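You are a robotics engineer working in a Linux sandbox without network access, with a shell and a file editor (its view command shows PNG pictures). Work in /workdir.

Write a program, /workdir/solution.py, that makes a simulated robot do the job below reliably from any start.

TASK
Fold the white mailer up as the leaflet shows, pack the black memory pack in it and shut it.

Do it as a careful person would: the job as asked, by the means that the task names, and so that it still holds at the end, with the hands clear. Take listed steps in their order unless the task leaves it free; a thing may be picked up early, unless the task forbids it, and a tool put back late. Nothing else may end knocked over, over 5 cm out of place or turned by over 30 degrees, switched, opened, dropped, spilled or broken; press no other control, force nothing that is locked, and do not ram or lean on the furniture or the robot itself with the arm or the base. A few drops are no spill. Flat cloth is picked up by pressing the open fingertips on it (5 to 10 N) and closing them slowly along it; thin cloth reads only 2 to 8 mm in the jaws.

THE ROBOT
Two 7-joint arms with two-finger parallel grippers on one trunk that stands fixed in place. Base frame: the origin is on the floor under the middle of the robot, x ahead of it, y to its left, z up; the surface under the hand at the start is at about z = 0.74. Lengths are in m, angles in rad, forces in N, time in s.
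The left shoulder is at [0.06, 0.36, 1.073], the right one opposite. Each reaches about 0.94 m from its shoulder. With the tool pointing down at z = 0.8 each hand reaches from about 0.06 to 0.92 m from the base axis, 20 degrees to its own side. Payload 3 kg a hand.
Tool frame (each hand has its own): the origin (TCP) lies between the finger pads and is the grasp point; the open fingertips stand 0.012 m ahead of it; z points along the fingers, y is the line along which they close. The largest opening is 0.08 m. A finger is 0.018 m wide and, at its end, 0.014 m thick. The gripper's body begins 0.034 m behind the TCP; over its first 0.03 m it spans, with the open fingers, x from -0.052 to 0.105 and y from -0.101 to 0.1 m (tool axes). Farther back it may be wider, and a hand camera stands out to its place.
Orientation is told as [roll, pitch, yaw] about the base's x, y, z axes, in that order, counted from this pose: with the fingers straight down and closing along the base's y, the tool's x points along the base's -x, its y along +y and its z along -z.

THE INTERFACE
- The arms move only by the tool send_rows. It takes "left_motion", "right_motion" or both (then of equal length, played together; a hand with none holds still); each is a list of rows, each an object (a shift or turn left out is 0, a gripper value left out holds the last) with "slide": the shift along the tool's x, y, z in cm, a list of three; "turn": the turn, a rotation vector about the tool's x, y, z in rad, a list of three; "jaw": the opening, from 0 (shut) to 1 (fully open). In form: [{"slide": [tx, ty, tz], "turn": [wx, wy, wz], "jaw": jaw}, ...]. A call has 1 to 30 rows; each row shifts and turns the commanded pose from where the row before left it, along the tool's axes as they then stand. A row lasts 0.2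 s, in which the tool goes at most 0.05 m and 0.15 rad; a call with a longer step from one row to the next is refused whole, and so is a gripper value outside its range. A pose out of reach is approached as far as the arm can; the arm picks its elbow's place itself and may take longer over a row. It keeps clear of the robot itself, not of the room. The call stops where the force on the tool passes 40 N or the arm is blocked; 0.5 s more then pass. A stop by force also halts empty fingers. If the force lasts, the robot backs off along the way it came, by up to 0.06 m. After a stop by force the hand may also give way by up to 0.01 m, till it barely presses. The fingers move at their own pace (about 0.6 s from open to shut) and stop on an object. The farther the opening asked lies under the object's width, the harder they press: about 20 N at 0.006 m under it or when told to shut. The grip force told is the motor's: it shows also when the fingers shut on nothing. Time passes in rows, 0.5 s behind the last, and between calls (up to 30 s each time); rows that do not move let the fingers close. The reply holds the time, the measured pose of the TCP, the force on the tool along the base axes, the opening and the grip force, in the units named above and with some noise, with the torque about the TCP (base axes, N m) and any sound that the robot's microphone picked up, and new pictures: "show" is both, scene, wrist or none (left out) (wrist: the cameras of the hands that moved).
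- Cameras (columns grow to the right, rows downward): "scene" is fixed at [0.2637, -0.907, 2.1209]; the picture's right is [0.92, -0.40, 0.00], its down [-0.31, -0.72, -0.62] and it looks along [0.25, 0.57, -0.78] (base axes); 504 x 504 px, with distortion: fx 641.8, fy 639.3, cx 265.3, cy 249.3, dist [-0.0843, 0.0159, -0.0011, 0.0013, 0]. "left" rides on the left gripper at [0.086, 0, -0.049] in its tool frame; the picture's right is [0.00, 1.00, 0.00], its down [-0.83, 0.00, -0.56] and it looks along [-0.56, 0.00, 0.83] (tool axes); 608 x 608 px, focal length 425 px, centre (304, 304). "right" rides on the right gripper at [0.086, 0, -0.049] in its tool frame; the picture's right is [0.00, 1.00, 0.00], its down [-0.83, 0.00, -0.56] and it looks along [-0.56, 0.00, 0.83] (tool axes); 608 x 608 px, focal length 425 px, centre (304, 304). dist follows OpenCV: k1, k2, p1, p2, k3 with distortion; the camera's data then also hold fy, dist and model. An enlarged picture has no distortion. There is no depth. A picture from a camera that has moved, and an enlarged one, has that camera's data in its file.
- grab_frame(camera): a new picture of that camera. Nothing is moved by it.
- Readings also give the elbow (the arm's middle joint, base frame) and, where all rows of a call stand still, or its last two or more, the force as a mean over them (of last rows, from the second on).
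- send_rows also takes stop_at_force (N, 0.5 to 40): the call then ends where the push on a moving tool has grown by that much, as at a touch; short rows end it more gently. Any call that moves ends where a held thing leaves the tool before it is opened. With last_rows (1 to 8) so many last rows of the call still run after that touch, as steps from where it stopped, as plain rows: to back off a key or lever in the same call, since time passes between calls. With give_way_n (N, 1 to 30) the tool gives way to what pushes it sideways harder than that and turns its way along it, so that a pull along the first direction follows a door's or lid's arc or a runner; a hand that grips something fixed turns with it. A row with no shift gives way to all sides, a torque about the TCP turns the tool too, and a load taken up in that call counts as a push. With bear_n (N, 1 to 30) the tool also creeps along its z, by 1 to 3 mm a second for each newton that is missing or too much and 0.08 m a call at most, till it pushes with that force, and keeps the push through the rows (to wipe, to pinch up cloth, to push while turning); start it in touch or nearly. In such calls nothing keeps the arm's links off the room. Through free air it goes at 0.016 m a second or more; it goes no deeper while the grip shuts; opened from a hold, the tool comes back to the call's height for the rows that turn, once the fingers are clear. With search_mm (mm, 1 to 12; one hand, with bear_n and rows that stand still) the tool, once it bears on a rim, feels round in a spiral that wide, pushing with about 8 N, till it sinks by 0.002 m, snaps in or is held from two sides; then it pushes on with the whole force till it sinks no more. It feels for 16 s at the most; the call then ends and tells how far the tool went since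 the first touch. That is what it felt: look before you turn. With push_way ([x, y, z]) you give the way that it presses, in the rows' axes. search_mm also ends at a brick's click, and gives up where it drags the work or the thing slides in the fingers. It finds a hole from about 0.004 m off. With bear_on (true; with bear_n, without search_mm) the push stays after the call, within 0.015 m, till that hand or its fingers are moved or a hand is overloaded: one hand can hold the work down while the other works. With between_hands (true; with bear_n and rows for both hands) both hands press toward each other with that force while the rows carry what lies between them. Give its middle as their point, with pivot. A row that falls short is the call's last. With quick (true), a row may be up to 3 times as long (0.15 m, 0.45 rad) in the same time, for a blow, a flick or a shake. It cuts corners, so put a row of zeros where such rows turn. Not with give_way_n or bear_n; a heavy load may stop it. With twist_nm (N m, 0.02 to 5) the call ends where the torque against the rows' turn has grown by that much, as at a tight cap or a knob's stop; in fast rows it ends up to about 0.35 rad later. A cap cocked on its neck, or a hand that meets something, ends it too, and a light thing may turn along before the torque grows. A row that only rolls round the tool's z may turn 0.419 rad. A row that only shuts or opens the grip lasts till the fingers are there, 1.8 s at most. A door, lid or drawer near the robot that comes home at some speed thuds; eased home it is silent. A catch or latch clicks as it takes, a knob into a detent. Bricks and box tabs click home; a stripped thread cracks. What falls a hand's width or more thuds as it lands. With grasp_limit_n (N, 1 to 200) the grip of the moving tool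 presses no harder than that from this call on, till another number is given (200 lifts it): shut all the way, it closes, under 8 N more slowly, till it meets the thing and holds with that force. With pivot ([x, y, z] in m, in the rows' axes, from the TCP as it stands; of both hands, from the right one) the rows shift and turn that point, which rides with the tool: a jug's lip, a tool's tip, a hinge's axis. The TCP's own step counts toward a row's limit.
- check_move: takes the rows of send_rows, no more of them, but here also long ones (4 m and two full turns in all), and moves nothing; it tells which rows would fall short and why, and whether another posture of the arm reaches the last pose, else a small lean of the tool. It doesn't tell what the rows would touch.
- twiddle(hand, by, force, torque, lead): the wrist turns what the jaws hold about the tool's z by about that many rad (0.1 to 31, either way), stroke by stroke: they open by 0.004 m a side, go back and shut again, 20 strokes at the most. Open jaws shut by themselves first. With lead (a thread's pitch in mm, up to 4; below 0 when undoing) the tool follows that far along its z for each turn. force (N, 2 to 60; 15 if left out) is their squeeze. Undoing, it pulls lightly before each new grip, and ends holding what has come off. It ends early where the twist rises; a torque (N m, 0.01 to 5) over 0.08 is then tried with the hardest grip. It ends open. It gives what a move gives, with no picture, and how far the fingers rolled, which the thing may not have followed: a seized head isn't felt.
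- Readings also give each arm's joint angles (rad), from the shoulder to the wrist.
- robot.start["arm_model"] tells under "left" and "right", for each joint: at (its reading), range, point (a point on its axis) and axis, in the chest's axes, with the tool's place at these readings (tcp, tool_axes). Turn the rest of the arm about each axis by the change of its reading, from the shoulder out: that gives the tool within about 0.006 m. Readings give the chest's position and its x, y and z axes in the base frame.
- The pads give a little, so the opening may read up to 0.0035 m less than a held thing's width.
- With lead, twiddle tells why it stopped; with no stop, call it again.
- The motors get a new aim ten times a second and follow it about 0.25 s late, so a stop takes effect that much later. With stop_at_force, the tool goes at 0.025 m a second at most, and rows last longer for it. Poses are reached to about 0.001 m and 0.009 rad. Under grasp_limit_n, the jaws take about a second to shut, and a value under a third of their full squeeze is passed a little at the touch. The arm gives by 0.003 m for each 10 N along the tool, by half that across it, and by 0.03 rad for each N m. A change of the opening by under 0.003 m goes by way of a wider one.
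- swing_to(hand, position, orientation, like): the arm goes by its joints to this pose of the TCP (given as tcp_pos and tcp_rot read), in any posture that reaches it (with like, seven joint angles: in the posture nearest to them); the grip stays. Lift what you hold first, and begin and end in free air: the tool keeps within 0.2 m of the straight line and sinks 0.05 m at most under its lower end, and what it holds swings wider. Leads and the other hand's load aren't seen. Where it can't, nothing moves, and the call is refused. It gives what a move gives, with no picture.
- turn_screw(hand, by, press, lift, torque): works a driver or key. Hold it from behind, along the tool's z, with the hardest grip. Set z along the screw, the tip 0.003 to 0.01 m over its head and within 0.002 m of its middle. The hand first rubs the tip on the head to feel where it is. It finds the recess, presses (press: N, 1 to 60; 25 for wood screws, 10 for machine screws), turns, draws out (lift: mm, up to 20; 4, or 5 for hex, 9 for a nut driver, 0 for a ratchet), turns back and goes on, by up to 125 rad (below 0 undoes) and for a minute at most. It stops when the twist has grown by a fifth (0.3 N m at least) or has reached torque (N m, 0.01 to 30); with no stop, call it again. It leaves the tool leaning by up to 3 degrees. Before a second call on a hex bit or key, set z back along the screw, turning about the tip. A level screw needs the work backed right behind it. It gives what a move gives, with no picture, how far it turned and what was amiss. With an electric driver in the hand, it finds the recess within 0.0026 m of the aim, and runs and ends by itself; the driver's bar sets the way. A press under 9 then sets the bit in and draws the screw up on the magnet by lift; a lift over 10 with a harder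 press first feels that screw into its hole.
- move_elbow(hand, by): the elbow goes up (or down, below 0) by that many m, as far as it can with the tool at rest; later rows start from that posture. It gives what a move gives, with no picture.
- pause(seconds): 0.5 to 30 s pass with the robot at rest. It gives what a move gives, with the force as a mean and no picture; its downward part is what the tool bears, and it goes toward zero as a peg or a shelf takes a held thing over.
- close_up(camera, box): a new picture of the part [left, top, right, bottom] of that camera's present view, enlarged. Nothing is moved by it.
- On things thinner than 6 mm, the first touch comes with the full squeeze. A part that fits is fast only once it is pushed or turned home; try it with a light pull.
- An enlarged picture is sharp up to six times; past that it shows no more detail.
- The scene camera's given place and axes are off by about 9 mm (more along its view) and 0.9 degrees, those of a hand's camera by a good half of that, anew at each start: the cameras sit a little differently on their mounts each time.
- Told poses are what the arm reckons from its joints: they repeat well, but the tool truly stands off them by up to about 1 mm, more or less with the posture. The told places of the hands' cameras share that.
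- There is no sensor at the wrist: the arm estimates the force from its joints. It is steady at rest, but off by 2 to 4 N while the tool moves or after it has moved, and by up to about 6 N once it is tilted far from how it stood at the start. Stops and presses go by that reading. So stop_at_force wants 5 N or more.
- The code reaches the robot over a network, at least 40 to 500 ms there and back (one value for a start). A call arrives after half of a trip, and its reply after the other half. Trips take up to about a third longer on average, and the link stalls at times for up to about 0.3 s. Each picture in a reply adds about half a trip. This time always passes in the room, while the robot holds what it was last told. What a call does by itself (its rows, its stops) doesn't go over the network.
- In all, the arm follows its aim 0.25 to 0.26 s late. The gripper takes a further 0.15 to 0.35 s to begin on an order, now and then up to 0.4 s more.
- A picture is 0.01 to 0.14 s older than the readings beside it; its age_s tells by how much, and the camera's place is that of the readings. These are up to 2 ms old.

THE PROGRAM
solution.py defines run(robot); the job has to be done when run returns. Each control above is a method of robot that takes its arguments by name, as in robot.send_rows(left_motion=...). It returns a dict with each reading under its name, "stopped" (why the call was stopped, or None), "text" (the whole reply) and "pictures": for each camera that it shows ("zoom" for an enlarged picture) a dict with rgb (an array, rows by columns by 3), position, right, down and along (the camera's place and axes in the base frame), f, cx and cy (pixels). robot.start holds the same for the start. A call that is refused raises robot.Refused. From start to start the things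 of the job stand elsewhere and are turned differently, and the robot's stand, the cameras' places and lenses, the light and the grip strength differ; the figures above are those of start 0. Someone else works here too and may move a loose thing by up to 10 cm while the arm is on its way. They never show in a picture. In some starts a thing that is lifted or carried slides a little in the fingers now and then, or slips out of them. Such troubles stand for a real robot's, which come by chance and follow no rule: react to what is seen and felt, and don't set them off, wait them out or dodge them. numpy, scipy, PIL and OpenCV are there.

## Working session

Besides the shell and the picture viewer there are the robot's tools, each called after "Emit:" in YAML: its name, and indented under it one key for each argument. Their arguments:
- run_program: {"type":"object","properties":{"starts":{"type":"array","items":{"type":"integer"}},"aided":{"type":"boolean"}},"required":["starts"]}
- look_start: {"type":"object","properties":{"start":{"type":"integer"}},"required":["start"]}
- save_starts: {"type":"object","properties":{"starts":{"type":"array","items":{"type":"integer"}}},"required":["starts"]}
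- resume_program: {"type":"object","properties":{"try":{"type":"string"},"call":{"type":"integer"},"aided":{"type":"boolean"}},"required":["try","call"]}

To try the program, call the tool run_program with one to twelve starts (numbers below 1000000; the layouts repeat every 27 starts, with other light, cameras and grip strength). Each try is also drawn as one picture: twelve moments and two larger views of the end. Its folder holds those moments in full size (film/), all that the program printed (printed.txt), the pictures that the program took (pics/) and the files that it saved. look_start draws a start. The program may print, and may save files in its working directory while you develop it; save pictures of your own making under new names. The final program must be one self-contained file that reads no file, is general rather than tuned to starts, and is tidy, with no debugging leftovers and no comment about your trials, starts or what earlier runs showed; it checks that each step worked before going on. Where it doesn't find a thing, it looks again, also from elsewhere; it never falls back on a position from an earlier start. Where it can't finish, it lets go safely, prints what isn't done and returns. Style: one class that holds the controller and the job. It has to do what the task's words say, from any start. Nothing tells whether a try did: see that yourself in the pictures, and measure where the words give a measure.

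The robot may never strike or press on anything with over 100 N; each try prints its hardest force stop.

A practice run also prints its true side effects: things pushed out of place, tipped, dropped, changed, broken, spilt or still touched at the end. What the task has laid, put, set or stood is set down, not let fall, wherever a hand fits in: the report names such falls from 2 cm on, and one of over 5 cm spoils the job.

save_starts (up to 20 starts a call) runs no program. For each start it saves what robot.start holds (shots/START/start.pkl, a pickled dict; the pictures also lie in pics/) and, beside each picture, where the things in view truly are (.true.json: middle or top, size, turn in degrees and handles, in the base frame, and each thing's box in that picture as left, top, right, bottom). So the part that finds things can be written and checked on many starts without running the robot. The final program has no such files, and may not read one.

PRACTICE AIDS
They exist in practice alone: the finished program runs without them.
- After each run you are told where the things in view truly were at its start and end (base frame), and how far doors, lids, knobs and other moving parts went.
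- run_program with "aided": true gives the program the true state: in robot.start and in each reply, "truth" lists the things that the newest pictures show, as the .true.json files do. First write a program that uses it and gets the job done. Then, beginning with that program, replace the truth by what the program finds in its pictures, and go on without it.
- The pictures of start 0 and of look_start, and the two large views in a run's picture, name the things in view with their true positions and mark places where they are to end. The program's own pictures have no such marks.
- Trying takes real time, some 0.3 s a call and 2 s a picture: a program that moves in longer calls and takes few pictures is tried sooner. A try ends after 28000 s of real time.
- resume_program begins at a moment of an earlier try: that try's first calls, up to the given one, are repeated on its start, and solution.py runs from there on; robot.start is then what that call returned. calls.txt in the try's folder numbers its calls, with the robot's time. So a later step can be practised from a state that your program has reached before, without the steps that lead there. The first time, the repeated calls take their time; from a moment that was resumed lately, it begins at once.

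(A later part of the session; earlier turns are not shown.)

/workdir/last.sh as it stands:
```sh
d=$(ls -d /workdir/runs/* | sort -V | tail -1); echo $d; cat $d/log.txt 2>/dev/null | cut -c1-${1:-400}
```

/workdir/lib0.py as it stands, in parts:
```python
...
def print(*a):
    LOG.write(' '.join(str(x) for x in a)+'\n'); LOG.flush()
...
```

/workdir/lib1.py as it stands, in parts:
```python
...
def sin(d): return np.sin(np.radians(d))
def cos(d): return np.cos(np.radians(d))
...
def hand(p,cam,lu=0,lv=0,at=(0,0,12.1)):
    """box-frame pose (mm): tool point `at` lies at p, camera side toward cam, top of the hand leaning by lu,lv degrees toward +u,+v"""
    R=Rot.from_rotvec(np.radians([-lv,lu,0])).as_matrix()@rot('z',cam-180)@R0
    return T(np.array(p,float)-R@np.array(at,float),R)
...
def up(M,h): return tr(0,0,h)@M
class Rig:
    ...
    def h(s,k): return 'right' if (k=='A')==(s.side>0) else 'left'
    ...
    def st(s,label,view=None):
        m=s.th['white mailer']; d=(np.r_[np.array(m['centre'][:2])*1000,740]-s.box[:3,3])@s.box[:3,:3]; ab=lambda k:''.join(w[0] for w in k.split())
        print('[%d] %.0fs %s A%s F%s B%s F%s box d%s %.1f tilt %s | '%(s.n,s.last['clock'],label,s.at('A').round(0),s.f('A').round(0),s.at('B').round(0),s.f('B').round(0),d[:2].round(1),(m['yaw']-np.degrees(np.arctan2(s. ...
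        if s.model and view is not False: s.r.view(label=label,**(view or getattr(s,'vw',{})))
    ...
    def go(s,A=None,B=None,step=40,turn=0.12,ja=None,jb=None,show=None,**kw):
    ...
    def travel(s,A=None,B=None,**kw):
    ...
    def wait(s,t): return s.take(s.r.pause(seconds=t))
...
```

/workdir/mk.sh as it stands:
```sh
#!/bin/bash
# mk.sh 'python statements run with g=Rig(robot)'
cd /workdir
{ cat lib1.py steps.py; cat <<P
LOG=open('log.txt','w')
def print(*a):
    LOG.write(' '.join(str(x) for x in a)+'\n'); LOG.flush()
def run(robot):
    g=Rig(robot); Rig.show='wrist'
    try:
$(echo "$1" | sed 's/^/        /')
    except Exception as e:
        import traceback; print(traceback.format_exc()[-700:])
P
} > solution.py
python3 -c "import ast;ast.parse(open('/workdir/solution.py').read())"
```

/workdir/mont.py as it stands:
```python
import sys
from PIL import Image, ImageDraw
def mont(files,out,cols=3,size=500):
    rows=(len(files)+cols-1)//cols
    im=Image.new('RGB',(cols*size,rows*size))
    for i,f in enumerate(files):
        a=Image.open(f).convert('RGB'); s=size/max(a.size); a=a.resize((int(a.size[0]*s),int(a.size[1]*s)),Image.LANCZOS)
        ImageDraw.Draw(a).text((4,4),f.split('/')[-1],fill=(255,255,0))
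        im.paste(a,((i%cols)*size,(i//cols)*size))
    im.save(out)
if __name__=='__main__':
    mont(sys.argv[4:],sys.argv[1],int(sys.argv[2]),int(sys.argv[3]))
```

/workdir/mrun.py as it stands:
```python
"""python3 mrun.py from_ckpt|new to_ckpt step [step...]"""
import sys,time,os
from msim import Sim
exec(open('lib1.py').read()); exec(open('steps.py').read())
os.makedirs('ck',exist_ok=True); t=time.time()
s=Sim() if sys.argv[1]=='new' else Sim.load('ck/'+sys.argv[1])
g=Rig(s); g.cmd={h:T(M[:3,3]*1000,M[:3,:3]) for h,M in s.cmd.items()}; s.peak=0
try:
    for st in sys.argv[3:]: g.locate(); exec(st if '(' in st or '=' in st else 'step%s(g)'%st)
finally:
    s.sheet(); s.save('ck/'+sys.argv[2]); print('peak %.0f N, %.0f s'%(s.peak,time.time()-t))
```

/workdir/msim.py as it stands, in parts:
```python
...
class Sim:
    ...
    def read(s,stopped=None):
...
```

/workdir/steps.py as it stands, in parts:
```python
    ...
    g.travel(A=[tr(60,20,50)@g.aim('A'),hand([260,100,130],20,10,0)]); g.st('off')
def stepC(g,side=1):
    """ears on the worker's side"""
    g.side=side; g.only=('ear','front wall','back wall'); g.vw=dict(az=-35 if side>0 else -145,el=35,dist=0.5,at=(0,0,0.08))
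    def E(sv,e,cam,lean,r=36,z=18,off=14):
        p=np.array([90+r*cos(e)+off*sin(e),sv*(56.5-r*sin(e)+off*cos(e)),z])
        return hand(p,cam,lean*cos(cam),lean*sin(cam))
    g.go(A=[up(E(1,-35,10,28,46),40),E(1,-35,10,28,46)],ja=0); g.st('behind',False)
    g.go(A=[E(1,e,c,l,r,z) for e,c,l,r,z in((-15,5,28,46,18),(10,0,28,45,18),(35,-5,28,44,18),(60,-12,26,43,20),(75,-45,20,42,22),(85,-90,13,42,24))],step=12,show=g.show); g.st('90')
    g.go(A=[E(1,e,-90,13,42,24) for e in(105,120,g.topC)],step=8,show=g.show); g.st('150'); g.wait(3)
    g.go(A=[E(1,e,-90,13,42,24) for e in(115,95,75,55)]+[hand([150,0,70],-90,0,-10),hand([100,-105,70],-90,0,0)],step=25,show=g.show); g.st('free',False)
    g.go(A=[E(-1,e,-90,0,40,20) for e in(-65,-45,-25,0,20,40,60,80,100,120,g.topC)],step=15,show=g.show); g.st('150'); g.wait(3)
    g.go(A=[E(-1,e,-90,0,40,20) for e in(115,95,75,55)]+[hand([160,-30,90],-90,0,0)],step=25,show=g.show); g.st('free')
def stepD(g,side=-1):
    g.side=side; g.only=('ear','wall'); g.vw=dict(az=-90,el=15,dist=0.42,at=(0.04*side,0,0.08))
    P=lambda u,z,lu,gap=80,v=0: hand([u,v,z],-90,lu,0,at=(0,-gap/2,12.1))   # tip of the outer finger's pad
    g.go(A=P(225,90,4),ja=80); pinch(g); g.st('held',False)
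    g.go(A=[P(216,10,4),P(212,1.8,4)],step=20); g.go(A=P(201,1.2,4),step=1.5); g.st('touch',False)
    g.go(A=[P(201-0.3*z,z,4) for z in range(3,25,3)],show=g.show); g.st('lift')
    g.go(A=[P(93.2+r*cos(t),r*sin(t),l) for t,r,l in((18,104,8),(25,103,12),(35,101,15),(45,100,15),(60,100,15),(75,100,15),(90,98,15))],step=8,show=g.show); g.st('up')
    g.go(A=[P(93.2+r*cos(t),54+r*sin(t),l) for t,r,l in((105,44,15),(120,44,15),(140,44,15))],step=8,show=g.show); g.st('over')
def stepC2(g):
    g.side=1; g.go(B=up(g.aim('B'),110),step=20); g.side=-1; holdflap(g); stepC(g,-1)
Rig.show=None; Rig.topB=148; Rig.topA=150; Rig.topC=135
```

Emit:
resume_program:
  try: "024_start26"
  call: 54
  aided: true

```text
start 26: the program ran to its end; ended at 199 s after 17 calls; force stops 0; side effects: none; picture: runs/025_start26/film.png
truly, at the start (base frame, m): white mailer middle [0.594, -0.12, 0.741], turned -178.0 degrees; black memory pack middle [0.563, 0.139, 0.753], turned 50.0 degrees; white mailer inside top [0.594, -0.124, 0.743], turned -178.0 degrees; microswitch middle [0.545, 0.227, 0.745], turned -97.0 degrees; white mailer right back ear middle [0.482, -0.206, 0.741], turned to 0.0 degrees (shut 90.0, open 0.0); microswitch middle [0.596, 0.227, 0.745], turned -93.0 degrees; white mailer right lid wing middle [0.499, -0.289, 0.741], turned to 0.0 degrees (shut 90.0, open 0.0); microswitch middle [0.544, 0.296, 0.745], turned -86.0 degrees; white mailer back wall middle [0.597, -0.203, 0.741], turned to -0.0 degrees (shut 90.0, open 0.0); white mailer lid middle [0.6, -0.284, 0.741], turned to -0.0 degrees (shut 90.0, open 0.0); white mailer right outer wall middle [0.474, -0.124, 0.741], turned to -0.0 degrees (shut 90.0, open 0.0); microswitch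 middle [0.596, 0.296, 0.745], turned -81.0 degrees; steel stick middle [0.663, 0.286, 0.784], turned -90.0 degrees; white mailer right wall top middle [0.444, -0.126, 0.741], turned to -0.0 degrees (shut 90.0, open 0.0); white dust washer middle [0.663, 0.212, 0.746], turned 90.0 degrees; white mailer right inner wall middle [0.415, -0.127, 0.741], turned to -0.0 degrees (shut 90.0, open 0.0)
truly, at the end (base frame, m): white mailer middle [0.546, -0.156, 0.741], turned -136.0 degrees; black memory pack middle [0.563, 0.139, 0.753], turned 50.0 degrees; white mailer inside top [0.549, -0.159, 0.743], turned -136.0 degrees; white mailer lid middle [0.594, -0.205, 0.849], turned to 1.2 degrees (shut 90.0, open 0.0); white mailer tuck flap middle [0.599, -0.211, 0.926], turned to 0.9 degrees (shut 90.0, open 0.0); white mailer left inner wall middle [0.674, -0.031, 0.742], turned to 0.3 degrees (shut 90.0, open 0.0); white mailer left wall top middle [0.653, -0.052, 0.742], turned to -0.3 degrees (shut 90.0, open 0.0); white mailer left back ear middle [0.67, -0.119, 0.766], turned to -0.6 degrees (shut 90.0, open 0.0); white mailer left outer wall middle [0.632, -0.072, 0.742], turned to 0.0 degrees (shut 90.0, open 0.0); white mailer left lid wing middle [0.666, -0.135, 0.85], turned to 0.2 degrees (shut 90.0, open 0.0); white mailer left front ear middle [0.584, -0.031, 0.766], turned to -9.7 degrees (shut 90.0, open 0.0); white mailer right lid wing middle [0.521, -0.276, 0.85], turned to 0.0 degrees (shut 90.0, open 0.0); white mailer back wall middle [0.587, -0.199, 0.768], turned to 82.8 degrees (shut 90.0, open 0.0); white mailer right back ear middle [0.505, -0.279, 0.766], turned to -0.6 degrees (shut 90.0, open 0.0); white mailer front wall middle [0.505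, -0.114, 0.768], turned to 85.4 degrees (shut 90.0, open 0.0); white mailer right outer wall middle [0.46, -0.239, 0.741], turned to -0.0 degrees (shut 90.0, open 0.0)
truly, parts that move: white mailer right back ear turns from 90 (shut) to 0 (open) degrees: 0 at the start, -11.5 to 0.2 on the way, -0.6 at the end; white mailer right lid wing turns from 90 (shut) to 0 (open) degrees: 0 at the start, 0 to 0 on the way, 0 at the end; white mailer back wall turns from 90 (shut) to 0 (open) degrees: -0 at the start, -0 to 141.6 on the way, 82.8 at the end; white mailer lid turns from 90 (shut) to 0 (open) degrees: -0 at the start, -0 to 12.4 on the way, 1.2 at the end; white mailer right outer wall turns from 90 (shut) to 0 (open) degrees: -0 at the start, -0 to 0.2 on the way, -0 at the end; white mailer right wall top turns from 90 (shut) to 0 (open) degrees: -0 at the start, -0 to -0 on the way, 0 at the end; white mailer right inner wall turns from 90 (shut) to 0 (open) degrees: -0 at the start, -0 to -0 on the way, 0 at the end; white mailer front wall turns from 90 (shut) to 0 (open) degrees: 85.6 at the start, 85.4 to 85.6 on the way, 85.4 at the end
```

```bash
cd /workdir && ./last.sh
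```

```text
/workdir/runs/025_start26
[1] 141s 0 A[257. 108. 130.] F[-0.  0.  1.] B[-161.   -0.   57.] F[ 1. -1. -1.] box d[0. 0.] 0.0 tilt 0 | bw 82 fw 86 lfe -10
[3] 153s wait A[257. 108. 130.] F[-0. -1.  1.] B[-161.   -0.   57.] F[-0. -2. -1.] box d[0. 0.] 0.0 tilt 0 | bw 82 fw 86 lfe -10
[5] 165s wait A[257. 108. 130.] F[ 0. -0.  0.] B[-161.   -0.   57.] F[-0. -2.  0.] box d[0. 0.] 0.0 tilt 0 | bw 82 fw 86 lfe -10
[7] 177s wait A[257. 108. 130.] F[ 0. -1.  0.] B[-161.   -0.   57.] F[-1. -2.  0.] box d[0. 0.] 0.0 tilt 0 | bw 82 fw 86 lfe -10
[9] 186s v100 A[  1. 100. 129.] F[ 2.  3. -1.] B[-161.   -1.   56.] F[-0. -1. -0.] box d[0. 0.] 0.0 tilt 0 | bw 83 fw 86 lfe -10
[10] 187s v84 A[  1.  84. 129.] F[ 1.  2. -1.] B[-161.   -1.   56.] F[-1. -1. -0.] box d[ 0.7 -0.7] 0.0 tilt 0 | bw 87 fw 86 lfe -10
[11] 189s v76 A[  1.  76. 129.] F[ 1.  1. -1.] B[-161.   -1.   56.] F[ 0. -2. -0.] box d[ 0.7 -2.1] 0.0 tilt 0 | bw 89 fw 86 lfe -10
[12] 190s v68 A[  0.  68. 129.] F[ 1.  0. -1.] B[-161.   -1.   56.] F[-0. -3. -0.] box d[ 0.1 -4.2] 0.0 tilt 0 | bw 91 fw 85 lfe -10
[13] 192s v60 A[  0.  59. 128.] F[ 1.  2. -1.] B[-161.   -1.   56.] F[ 0. -1. -1.] box d[ 0.1 -7.1] 0.0 tilt 0 | bw 92 fw 85 lfe -10 l 1
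[14] 193s v50 A[  1.  49. 129.] F[2. 1. 0.] B[-161.   -1.   56.] F[ 0. -0. -1.] box d[  0.2 -11.3] 0.0 tilt 0 | bw 94 fw 85 lfe -10 l 1
[15] 195s v40 A[  1.  40. 129.] F[ 2.  0. -1.] B[-161.   -1.   56.] F[-0. -1. -1.] box d[  0.2 -14.1] 0.0 tilt 0 | bw 96 fw 85 lfe -10 l 1
[16] 197s v68 A[  1.  68. 129.] F[ 2. -1. -1.] B[-161.   -1.   56.] F[ 0. -1. -0.] box d[  0.2 -14.1] 0.0 tilt 0 | bw 88 fw 85 lfe -10 l 1
[17] 199s v100 A[  1. 100. 129.] F[ 1. -2. -2.] B[-161.   -1.   56.] F[ 1. -1. -1.] box d[  0.2 -14.1] 0.0 tilt 0 | bw 83 fw 85 lfe -10 l 1
```

```bash
cd /workdir
python3 - <<'E'
s=open('steps.py').read()
i=s.index('def stepC(g'); j=s.index('def stepD'); 
s=s[:i]+'''def stepC(g):
    """both ears on the worker's side, with the inner finger of the open hand"""
    g.only=('ear','front wall','back wall'); g.vw=dict(az=-25 if g.side>0 else -155,el=35,dist=0.5,at=(0.04*g.side,0,0.08))
    def E(sv,e,cam=-90,lean=0,r=38,z=22):
        off=1.5+9*abs(cos(e))+10*abs(sin(e))
        return hand([90+r*cos(e)+off*sin(e),sv*(56.5-r*sin(e)+off*cos(e))+2*(sv>0),z],cam,lean*cos(cam),lean*sin(cam),at=(0,-50,12.1))
    g.travel(A=[up(E(-1,-40),90),E(-1,-40)],ja=80)
    g.go(A=[E(-1,e) for e in np.linspace(-25,g.topC,12)],step=15,show=g.show); g.st('front'); g.wait(6)
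    g.go(A=[E(-1,e) for e in(120,100,80,60)]+[E(1,10,-70,20,75,26),E(1,-25,-35,26,75,26),E(1,-25,-35,26,42,26)],step=25,show=g.show); g.st('behind')
    g.go(A=[E(1,e,c,l,r,z) for e,c,l,r,z in((0,-40,26,42,26),(20,-50,25,42,26),(40,-65,22,41,25),(60,-80,18,40,24),(80,-90,14,38,22))],step=12,show=g.show); g.st('80')
    g.go(A=[E(1,e,-90,14) for e in np.linspace(95,g.topC,5)],step=10,show=g.show); g.st('back'); g.wait(6)
    g.go(A=[E(1,e,-90,14) for e in(120,100,80,60)]+[hand([215,-10,60],-90)],step=25,show=g.show); g.st('free')
'''+s[j:]
s=s.replace('Rig.topC=135','Rig.topC=145')
i=s.index('def stepC2'); j=s.index('Rig.show=None'); s=s[:i]+s[j:]
open('steps.py','w').write(s)
E
python3 mrun.py a-135 p "g.go(B=up(g.aim('B'),60),step=20)" "g.travel(B=hand([-200,-80,130],180,-10,0)); pinch(g,-56,22); shift(g,570,-190,-90)" "g.go(B=up(g.aim('B'),-3),step=2)" | tail -4;  python3 mrun.py p c C
```

```text
peak 14 N, 2 s
   [1] MODEL touch: arms 7-7 2
   [2] MODEL touch: arms 7-7 -24
[2] 121s front A[ 24. -28.  24.] F[ 5. -2.  1.] B[-62. -50.  21.] F[-8.  8.  1.] box d[-53.8  25.1] 38.7 tilt 0.1 | bw 79 fw 102
   [4] MODEL touch: arms 7-7 -7
[4] 131s behind A[97. 48. 27.] F[10. -0.  3.] B[-59. -55.  23.] F[-9.  1. -2.] box d[-42.8  14.8] 28.2 tilt 0.8 | bw 79 fw 98 rfe 27
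[5] 134s 80 A[64. 20. 24.] F[12. -7.  7.] B[-60. -52.  22.] F[-13.   9.  -6.] box d[-68.2  17.4] 47.2 tilt 0.1 | bw 79 fw 103 rfe 12
   [6] MODEL touch: arms 7-7 -24, front wall / left body
[6] 136s back A[28. 20. 25.] F[ 32. -15.  10.] B[-66. -51.  20.] F[-34.  15.  -9.] box d[-92.6   9.9] 59.1 tilt 0.3 | bw 78 fw 105 rfe 14
   [8] MODEL touch: arms 7-7 -9, left cam / left front ear
[8] 145s free A[215. -10.  60.] F[0. 0. 0.] B[-56. -56.  23.] F[  0. -10.  -2.] box d[-35.   0.] 0.1 tilt 1.8 | bw 79 fw 88 lfe -50 rfe 13
peak 62 N, 9 s
```

View /workdir/v/a.png

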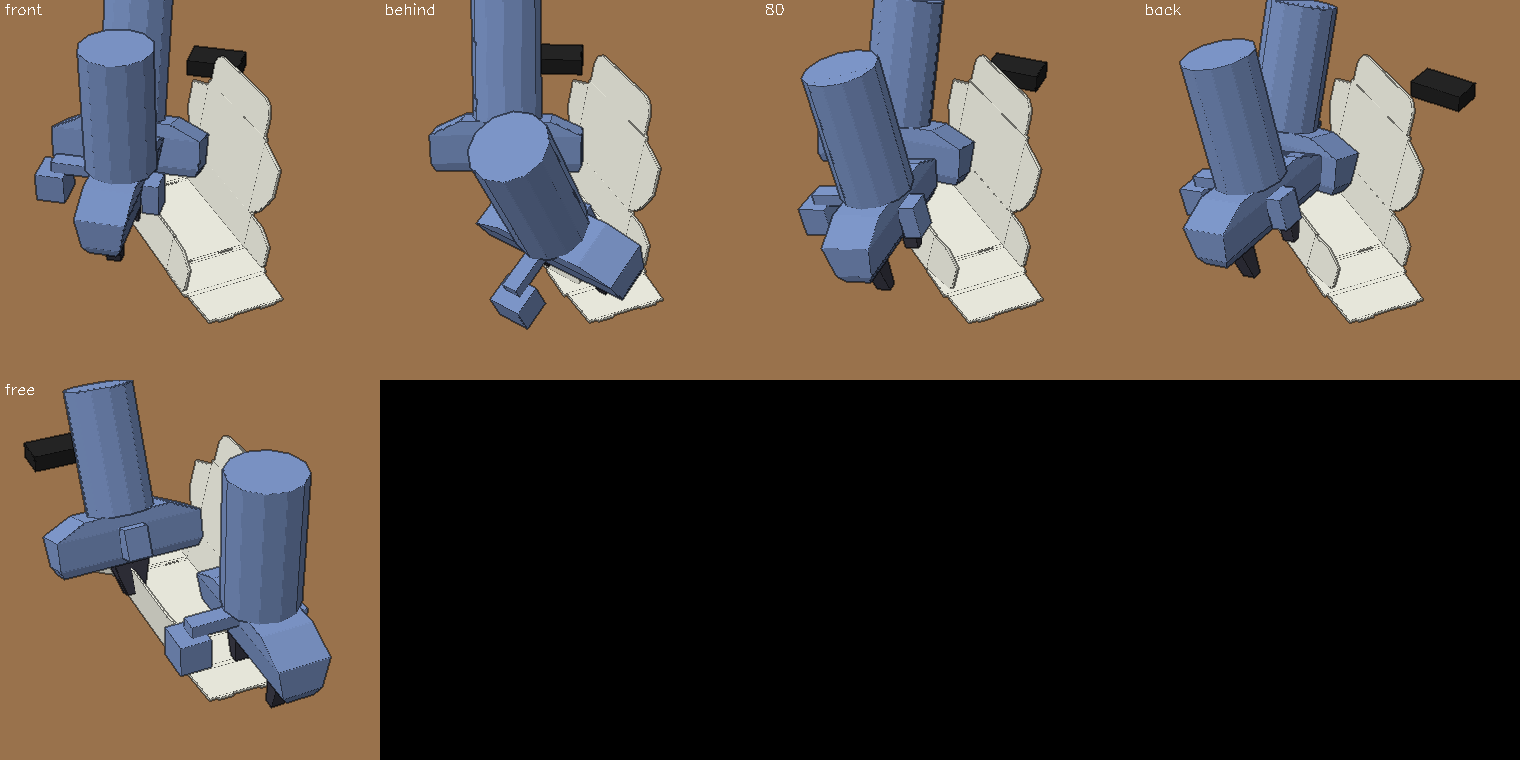

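```bash
cd /workdir && sed -i 's/at=(0,-50,12.1))/at=(0,50,12.1))/' steps.py && python3 mrun.py p c C
```

```text
[2] 121s front A[118. -22.  22.] F[0. 0. 0.] B[-56. -57.  23.] F[-1. -1. -0.] box d[-2.8 -0.7] -0.3 tilt 0.3 | bw 79 fw 90 rfe 139
   [4] MODEL touch: front wall / left body
[4] 131s behind A[151. 130.  26.] F[0. 0. 0.] B[-56. -56.  23.] F[-0. -0.  0.] box d[-0.8  0. ] 0.0 tilt 3.6 | bw 80 fw 88 rfe 84
   [5] MODEL touch: front wall / left body
[5] 134s 80 A[160.  23.  22.] F[ 2.  1. -0.] B[-56. -56.  23.] F[-4. -9. -3.] box d[-2.7  0.3] 0.4 tilt 2.4 | bw 81 fw 88 rbe 77 rfe 84
   [6] MODEL touch: front wall / left body
[6] 136s back A[118.  24.  22.] F[ 1. -1.  0.] B[-56. -56.  23.] F[-1.  1.  0.] box d[-2.1  1.3] 0.6 tilt 2.5 | bw 75 fw 87 rbe 127 rfe 84
   [8] MODEL touch: front wall / left body
[8] 144s free A[215. -10.  60.] F[0. 0. 0.] B[-56. -56.  23.] F[ 0. -0.  0.] box d[1.1 0.1] 0.0 tilt 2.9 | bw 79 fw 88 rbe 75 rfe 84
peak 21 N, 10 s
```

View /workdir/v/a.png

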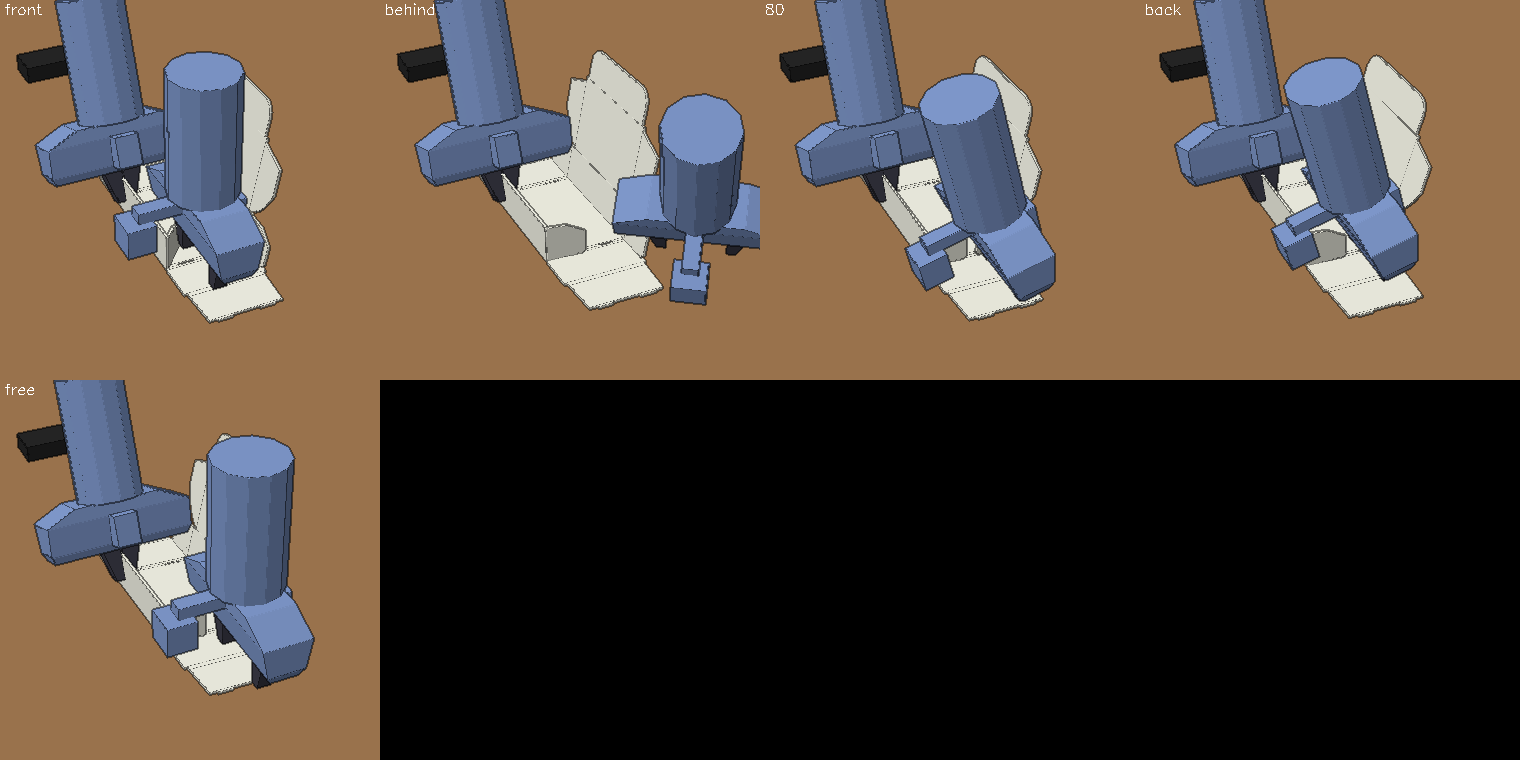

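```bash
cd /workdir && ./mk.sh "g.go(B=up(g.aim('B'),-3),step=2); g.topC=150
stepC(g); g.look('scene'); g.st('end')"
```

```text
(no output)
```

Emit:
resume_program:
  try: "024_start26"
  call: 59
  aided: true

```text
start 26: the program ran to its end; ended at 192 s after 10 calls; force stops 0; side effects: mailer front is still touched; picture: runs/026_start26/film.png
truly, at the start (base frame, m): white mailer middle [0.594, -0.12, 0.741], turned -178.0 degrees; black memory pack middle [0.563, 0.139, 0.753], turned 50.0 degrees; white mailer inside top [0.594, -0.124, 0.743], turned -178.0 degrees; microswitch middle [0.545, 0.227, 0.745], turned -97.0 degrees; white mailer right back ear middle [0.482, -0.206, 0.741], turned to 0.0 degrees (shut 90.0, open 0.0); microswitch middle [0.596, 0.227, 0.745], turned -93.0 degrees; white mailer right lid wing middle [0.499, -0.289, 0.741], turned to 0.0 degrees (shut 90.0, open 0.0); microswitch middle [0.544, 0.296, 0.745], turned -86.0 degrees; white mailer back wall middle [0.597, -0.203, 0.741], turned to -0.0 degrees (shut 90.0, open 0.0); white mailer lid middle [0.6, -0.284, 0.741], turned to -0.0 degrees (shut 90.0, open 0.0); white mailer right outer wall middle [0.474, -0.124, 0.741], turned to -0.0 degrees (shut 90.0, open 0.0); microswitch middle [0.596, 0.296, 0.745], turned -81.0 degrees; steel stick middle [0.663, 0.286, 0.784], turned -90.0 degrees; white mailer right wall top middle [0.444, -0.126, 0.741], turned to -0.0 degrees (shut 90.0, open 0.0); white dust washer middle [0.663, 0.212, 0.746], turned 90.0 degrees; white mailer right inner wall middle [0.415, -0.127, 0.741], turned to -0.0 degrees (shut 90.0, open 0.0)
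truly, at the end (base frame, m): white mailer middle [0.568, -0.191, 0.741], turned -90.0 degrees; white mailer inside top [0.572, -0.191, 0.743], turned -90.0 degrees; white mailer left front ear middle [0.508, -0.076, 0.767], turned to -9.6 degrees (shut 90.0, open 0.0); white mailer front wall middle [0.512, -0.19, 0.768], turned to 89.8 degrees (shut 90.0, open 0.0); white mailer right inner wall middle [0.568, -0.37, 0.742], turned to 0.0 degrees (shut 90.0, open 0.0); white mailer left outer wall middle [0.569, -0.071, 0.742], turned to 0.1 degrees (shut 90.0, open 0.0); white mailer right wall top middle [0.568, -0.341, 0.742], turned to 0.0 degrees (shut 90.0, open 0.0); white mailer right outer wall middle [0.568, -0.311, 0.742], turned to 0.0 degrees (shut 90.0, open 0.0); white mailer left back ear middle [0.63, -0.076, 0.766], turned to -0.6 degrees (shut 90.0, open 0.0); white mailer back wall middle [0.629, -0.191, 0.768], turned to 80.5 degrees (shut 90.0, open 0.0); white mailer right back ear middle [0.605, -0.285, 0.77], turned to 80.4 degrees (shut 90.0, open 0.0); white mailer right lid wing middle [0.642, -0.292, 0.849], turned to 0.0 degrees (shut 90.0, open 0.0); white mailer left lid wing middle [0.643, -0.09, 0.849], turned to 0.2 degrees (shut 90.0, open 0.0); white mailer lid middle [0.642, -0.191, 0.848], turned to 0.2 degrees (shut 90.0, open 0.0); white mailer tuck flap middle [0.655, -0.191, 0.925], turned to 0.9 degrees (shut 90.0, open 0.0); grey cloth tray middle [0.49, -0.642, 0.753], turned -90.0 degrees
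truly, parts that move: white mailer right back ear turns from 90 (shut) to 0 (open) degrees: 0 at the start, -0.6 to 138.9 on the way, 80.4 at the end; white mailer right lid wing turns from 90 (shut) to 0 (open) degrees: 0 at the start, 0 to 0 on the way, 0 at the end; white mailer back wall turns from 90 (shut) to 0 (open) degrees: -0 at the start, -0 to 89.4 on the way, 80.5 at the end; white mailer lid turns from 90 (shut) to 0 (open) degrees: -0 at the start, -0 to 0.3 on the way, 0.2 at the end; white mailer right outer wall turns from 90 (shut) to 0 (open) degrees: -0 at the start, -0 to -0 on the way, 0 at the end; white mailer right wall top turns from 90 (shut) to 0 (open) degrees: -0 at the start, -0 to -0 on the way, 0 at the end; white mailer right inner wall turns from 90 (shut) to 0 (open) degrees: -0 at the start, -0 to -0 on the way, 0 at the end; white mailer left inner wall turns from 90 (shut) to 0 (open) degrees: 0.3 at the start, 0.3 to 0.3 on the way, 0.3 at the end
```

```bash
cd /workdir && ./last.sh; d=$(ls -d runs/* | tail -1); python3 mont.py v/a.png 3 450 $(ls $d/pics/*.png | tail -6)
```

```text
/workdir/runs/026_start26
[3] 162s front A[115. -25.  22.] F[1. 1. 1.] B[-57. -56.  26.] F[-2.  0.  6.] box d[0. 1.] 0.0 tilt 0 | bw 76 fw 90 lfe -10 rfe 150
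[5] 174s behind A[152. 130.  26.] F[-1. -1. -1.] B[-56. -56.  26.] F[-1. -2.  4.] box d[0. 0.] 0.0 tilt 0 | bw 76 fw 90 lfe -10
[6] 178s 80 A[160.  23.  23.] F[ 1. -0.  1.] B[-57. -56.  26.] F[-2. -0.  5.] box d[-1.  1.] 0.0 tilt 0 | bw 89 fw 90 lfe -10 rbe 73 rfe 87
[7] 181s back A[115.  26.  23.] F[ 0. -1.  0.] B[-58. -56.  26.] F[-0. -0.  5.] box d[-1.  1.] 0.0 tilt 0 | bw 83 fw 90 lfe -10 rbe 139 rfe 87
[9] 191s free A[216. -11.  61.] F[ 1.  1. -0.] B[-57. -56.  26.] F[-1. -1.  5.] box d[0. 0.] 0.0 tilt 0 | bw 80 fw 90 lfe -10 rbe 80
[10] 191s end A[216. -11.  61.] F[ 1.  1. -0.] B[-57. -56.  26.] F[-1. -1.  5.] box d[0. 0.] 0.0 tilt 0 | bw 80 fw 90 lfe -10 rbe 80
```

View /workdir/v/a.png

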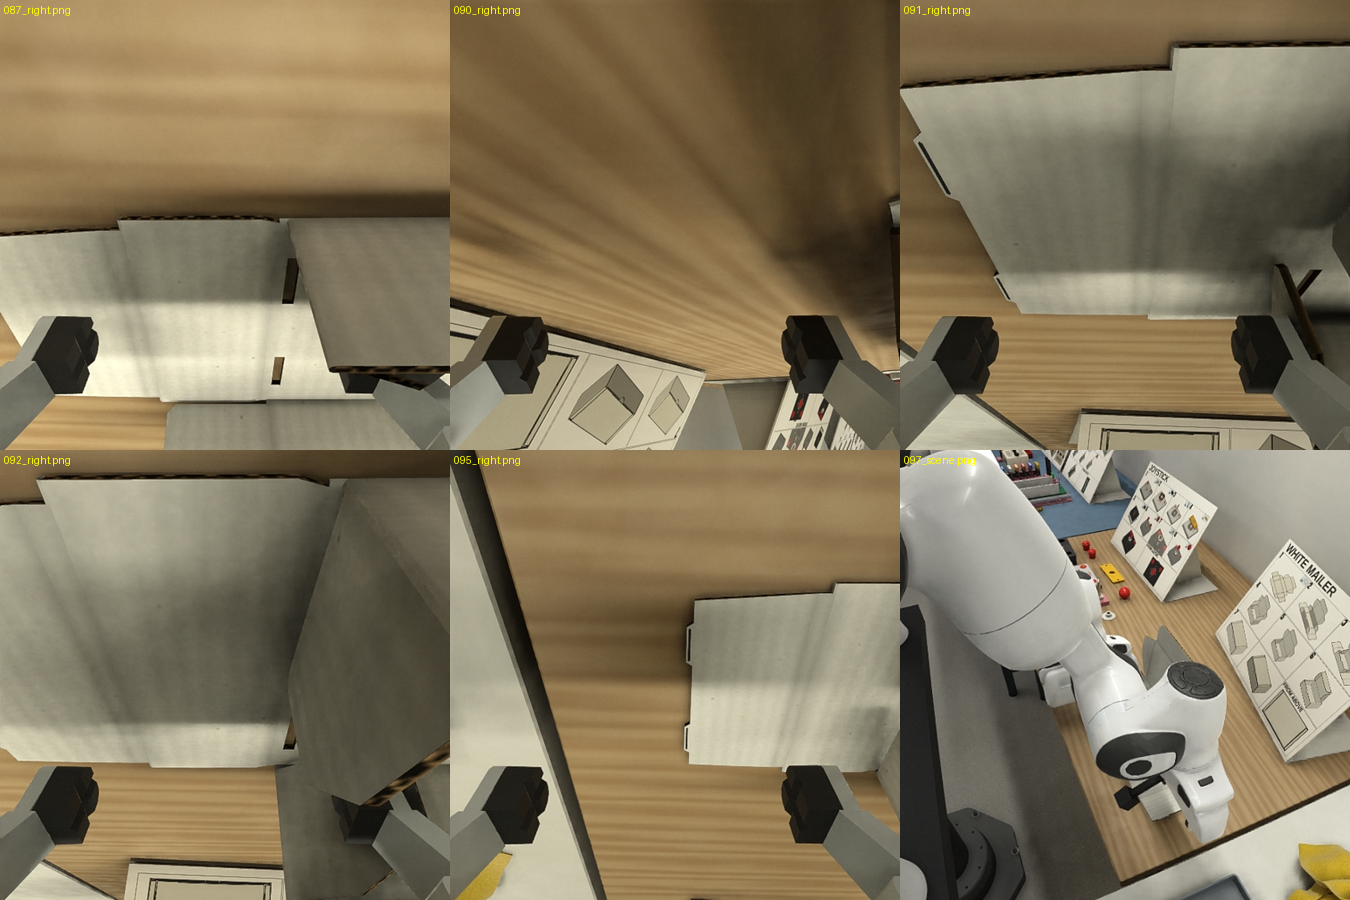

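```bash
cd /workdir && python3 - <<'E'
s=open('steps.py').read()
i=s.index('def stepD'); j=s.index('Rig.show=None'); 
s=s[:i]+'''def stepD1(g):
    """raise the side flap with the outer finger's pad"""
    g.only=('right','back wall') if g.side>0 else ('left','back wall'); g.vw=dict(az=-90,el=12,dist=0.36,at=(0.07*g.side,0,0.08))
    P=lambda u,z,lu,gap=80,v=-4: hand([u,v,z],-90,lu,0,at=(0,-gap/2,12.1))
    g.travel(A=[P(255,70,4),P(225,20,4)],ja=80)
    g.go(A=[P(216,8,4),P(212,2.2,4)],step=20); g.go(A=P(201,1.3,4),step=1.5); g.st('touch',False)
    g.go(A=[P(201-0.3*z,z,4) for z in range(3,25,3)],show=g.show); g.st('lift')
    g.go(A=[P(93.2+r*cos(t),r*sin(t),l) for t,r,l in((18,104,8),(25,103,12),(35,101,15),(45,100,15))],step=6,show=g.show); g.st('45')
    g.go(A=[P(93.2+r*cos(t),r*sin(t),l) for t,r,l in((60,98,15),(75,96,15),(90,94,15))],step=10,show=g.show); g.st('up'); g.wait(3)
    g.go(A=[P(120,95,15),P(160,100,10),P(180,125,5),P(265,125,5)],step=25,show=g.show); g.st('off')
def stepD2(g):
    """roll the inner wall over with the inner finger"""
    Q=lambda u,z,lu,gap=44,v=-4: hand([u,v,z],-90,lu,0,at=(0,gap/2,12.1))
    g.go(A=[Q(190,110,10),Q(185,72,15)],ja=44,step=25)
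    g.go(A=[Q(*p) for p in((150,78,15),(125,86,18),(108,90,20))],step=8,show=g.show); g.st('90')
    g.go(A=[Q(*p) for p in((92,89,20),(78,84,20),(66,76,20))],step=5,show=g.show); g.st('140')
    g.go(A=[Q(*p) for p in((58,66,20),(54,56,20))],step=4,show=g.show); g.st('180')
    g.go(A=[Q(*p) for p in((53,44,15),(52,32,8))],step=4,show=g.show); g.st('210')
    g.go(A=[Q(*p) for p in((52,22,3),(52,14,0))],step=4,show=g.show); g.st('230')
    for gap in(34,24,15): g.go(A=[Q(96-gap,14,0,gap)]*2,ja=gap,step=3,show=g.show); g.st('gap%d'%gap)
    g.go(A=[Q(84.8,14,0,10)]*6,ja=0,step=3,show=g.show); g.st('shut'); print('opening',g.last[g.h('A')+'_opening'])
    g.go(A=[Q(84.8,14,0,10)]*3,ja=40,show=g.show); g.st('open')
    g.go(A=[Q(84.8,70,0,10),Q(150,90,0,10)],step=20,show=g.show); g.st('free')
'''+s[j:]
s=s.replace('Rig.topC=145','Rig.topC=150')
open('steps.py','w').write(s)
E
python3 mrun.py c d "g.go(B=up(g.aim('B'),-4),step=2)" D1 D2
```

```text
   [1] MODEL touch: front wall / left body
   [2] MODEL touch: front wall / left body
   [3] MODEL touch: front wall / left body
   [4] MODEL touch: front wall / left body
[4] 149s touch A[162.  -4.   4.] F[2. 0. 0.] B[-58. -56.  19.] F[-2.  0.  0.] box d[-2.1  0.2] 0.0 tilt 1.0 | bw 79 rbe 75 rfe 84
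[5] 151s lift A[154.  -4.  27.] F[0. 0. 0.] B[-57. -56.  19.] F[-0. -6. -2.] box d[-2.5 -0.1] -0.1 tilt 0.6 | bw 79 rbe 75 rfe 84
   [6] MODEL touch: front wall / left body
[6] 154s 45 A[125.  -4.  81.] F[0. 0. 0.] B[-57. -56.  19.] F[ 0. -0.  0.] box d[-2.5  0. ] 0.0 tilt 0.8 | bw 79 rbe 75 rfe 84
   [7] MODEL touch: front wall / left body
[7] 156s up A[ 55.  -4. 104.] F[0. 0. 0.] B[-57. -56.  19.] F[ 0. -0.  0.] box d[-2.2  0. ] -0.1 tilt 1.1 | bw 79 rbe 75 rfe 84
   [8] MODEL touch: front wall / left body
   [9] MODEL touch: front wall / left body
[9] 162s off A[225.  -4. 128.] F[0. 0. 0.] B[-57. -56.  19.] F[ 0. -0.  0.] box d[-2.  0.] -0.1 tilt 1.6 | bw 79 rbe 75 rfe 84
   [10] MODEL touch: front wall / left body
   [11] MODEL touch: front wall / left body
[11] 166s 90 A[129.  -4.  82.] F[0. 0. 0.] B[-55. -56.  19.] F[ 0. -0.  0.] box d[0. 0.] 0.0 tilt 1.7 | bw 79 rbe 75 rfe 84
   [12] MODEL touch: front wall / left body
[12] 168s 140 A[87. -4. 68.] F[0. 0. 0.] B[-55. -56.  19.] F[ 0. -0.  0.] box d[-0.2  0.1] 0.1 tilt 1.5 | bw 79 rbe 75 rfe 84
   [13] MODEL touch: front wall / left body
[13] 170s 180 A[75. -4. 48.] F[0. 0. 0.] B[-55. -56.  19.] F[ 0. -0.  0.] box d[-0.1  0. ] 0.0 tilt 1.7 | bw 79 rbe 75 rfe 85
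   [14] MODEL touch: front wall / left body
[14] 172s 210 A[74. -4. 29.] F[0. 0. 0.] B[-55. -56.  19.] F[ 0. -0.  0.] box d[-0.2  0.1] 0.1 tilt 1.6 | bw 79 rbe 75 rfe 85
   [15] MODEL touch: front wall / left body
[15] 174s 230 A[74. -4. 14.] F[0. 0. 0.] B[-55. -56.  19.] F[ 0. -0.  0.] box d[-0.2  0. ] 0.0 tilt 1.6 | bw 79 rbe 75 rfe 85
   [16] MODEL touch: front wall / left body
[16] 175s gap34 A[79. -4. 14.] F[0. 0. 0.] B[-55. -56.  19.] F[ 0. -0.  0.] box d[-0.3  0. ] 0.1 tilt 1.6 | bw 79 rbe 75 rfe 85
   [17] MODEL touch: front wall / left body
[17] 176s gap24 A[84. -4. 14.] F[0. 0. 0.] B[-55. -56.  19.] F[ 0. -0.  0.] box d[-0.3  0. ] 0.0 tilt 1.6 | bw 79 rbe 75 rfe 84
   [18] MODEL touch: front wall / left body
[18] 177s gap15 A[89. -4. 14.] F[0. 0. 0.] B[-55. -56.  19.] F[ 0. -0.  0.] box d[-0.4  0.1] 0.1 tilt 1.5 | bw 79 rbe 75 rfe 84
   [19] MODEL touch: front wall / left body
[19] 179s shut A[90. -4. 13.] F[-2.  0. -3.] B[-54. -56.  20.] F[ 2. -0.  3.] box d[-0.2  0.1] 0.0 tilt 1.2 | bw 79 rbe 75 rfe 90
opening 0.002699834586663354
   [20] MODEL touch: front wall / left body
[20] 180s open A[90. -4. 14.] F[0. 0. 0.] B[-55. -56.  19.] F[ 0. -0.  0.] box d[-0.6  0. ] 0.0 tilt 1.1 | bw 79 rbe 75 rfe 84
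   [21] MODEL touch: front wall / left body
[21] 182s free A[155.  -4.  90.] F[0. 0. 0.] B[-55. -56.  19.] F[ 0. -0.  0.] box d[-0.5  0. ] 0.0 tilt 1.2 | bw 79 rbe 75 rfe 84
peak 17 N, 9 s
```

View /workdir/v/a.png

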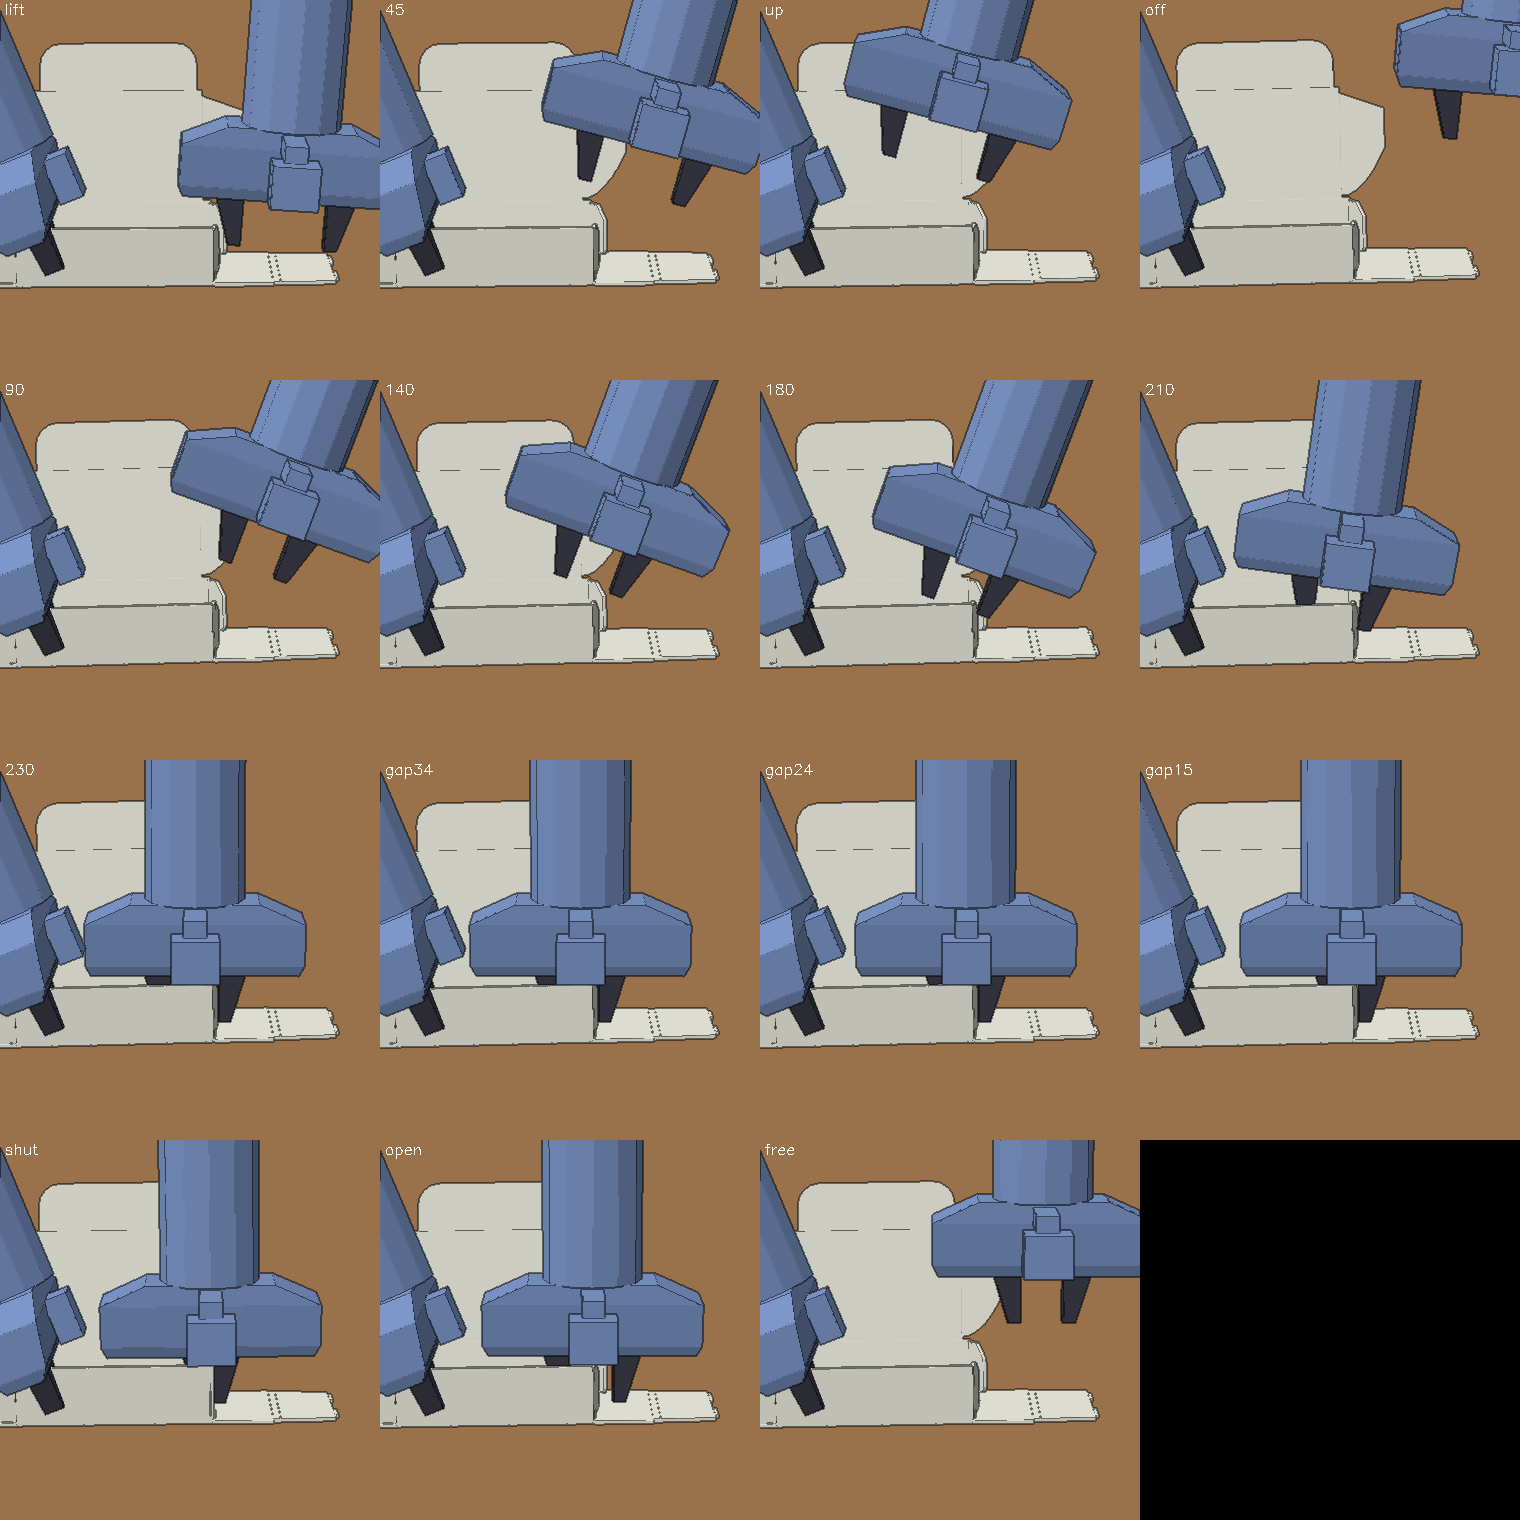

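```bash
cd /workdir && tail -2 runs/026_start26/calls.txt && python3 - <<'E'
s=open('steps.py').read()
s=s.replace("g.go(A=P(201,1.3,4),step=1.5); g.st('touch',False)","g.go(A=P(199,1.0,4),step=1.5,show=g.show); g.st('touch',False)")
s=s.replace("P(201-0.3*z,z,4) for z in range(3,25,3)","P(199-0.3*z,z,4) for z in range(3,25,3)")
s=s.replace("((18,104,8),(25,103,12),(35,101,15),(45,100,15))","((18,101,8),(25,100,12),(35,99,15),(45,98,15))")
open('steps.py','w').write(s)
E
./mk.sh "g.look('scene'); g.locate(); g.go(B=up(g.aim('B'),-5),step=2); g.st('hold')
stepD1(g); stepD2(g); g.look('scene'); g.st('end')"
```

```text
68 191.0 s send_rows
69 191.8 s grab_frame
```

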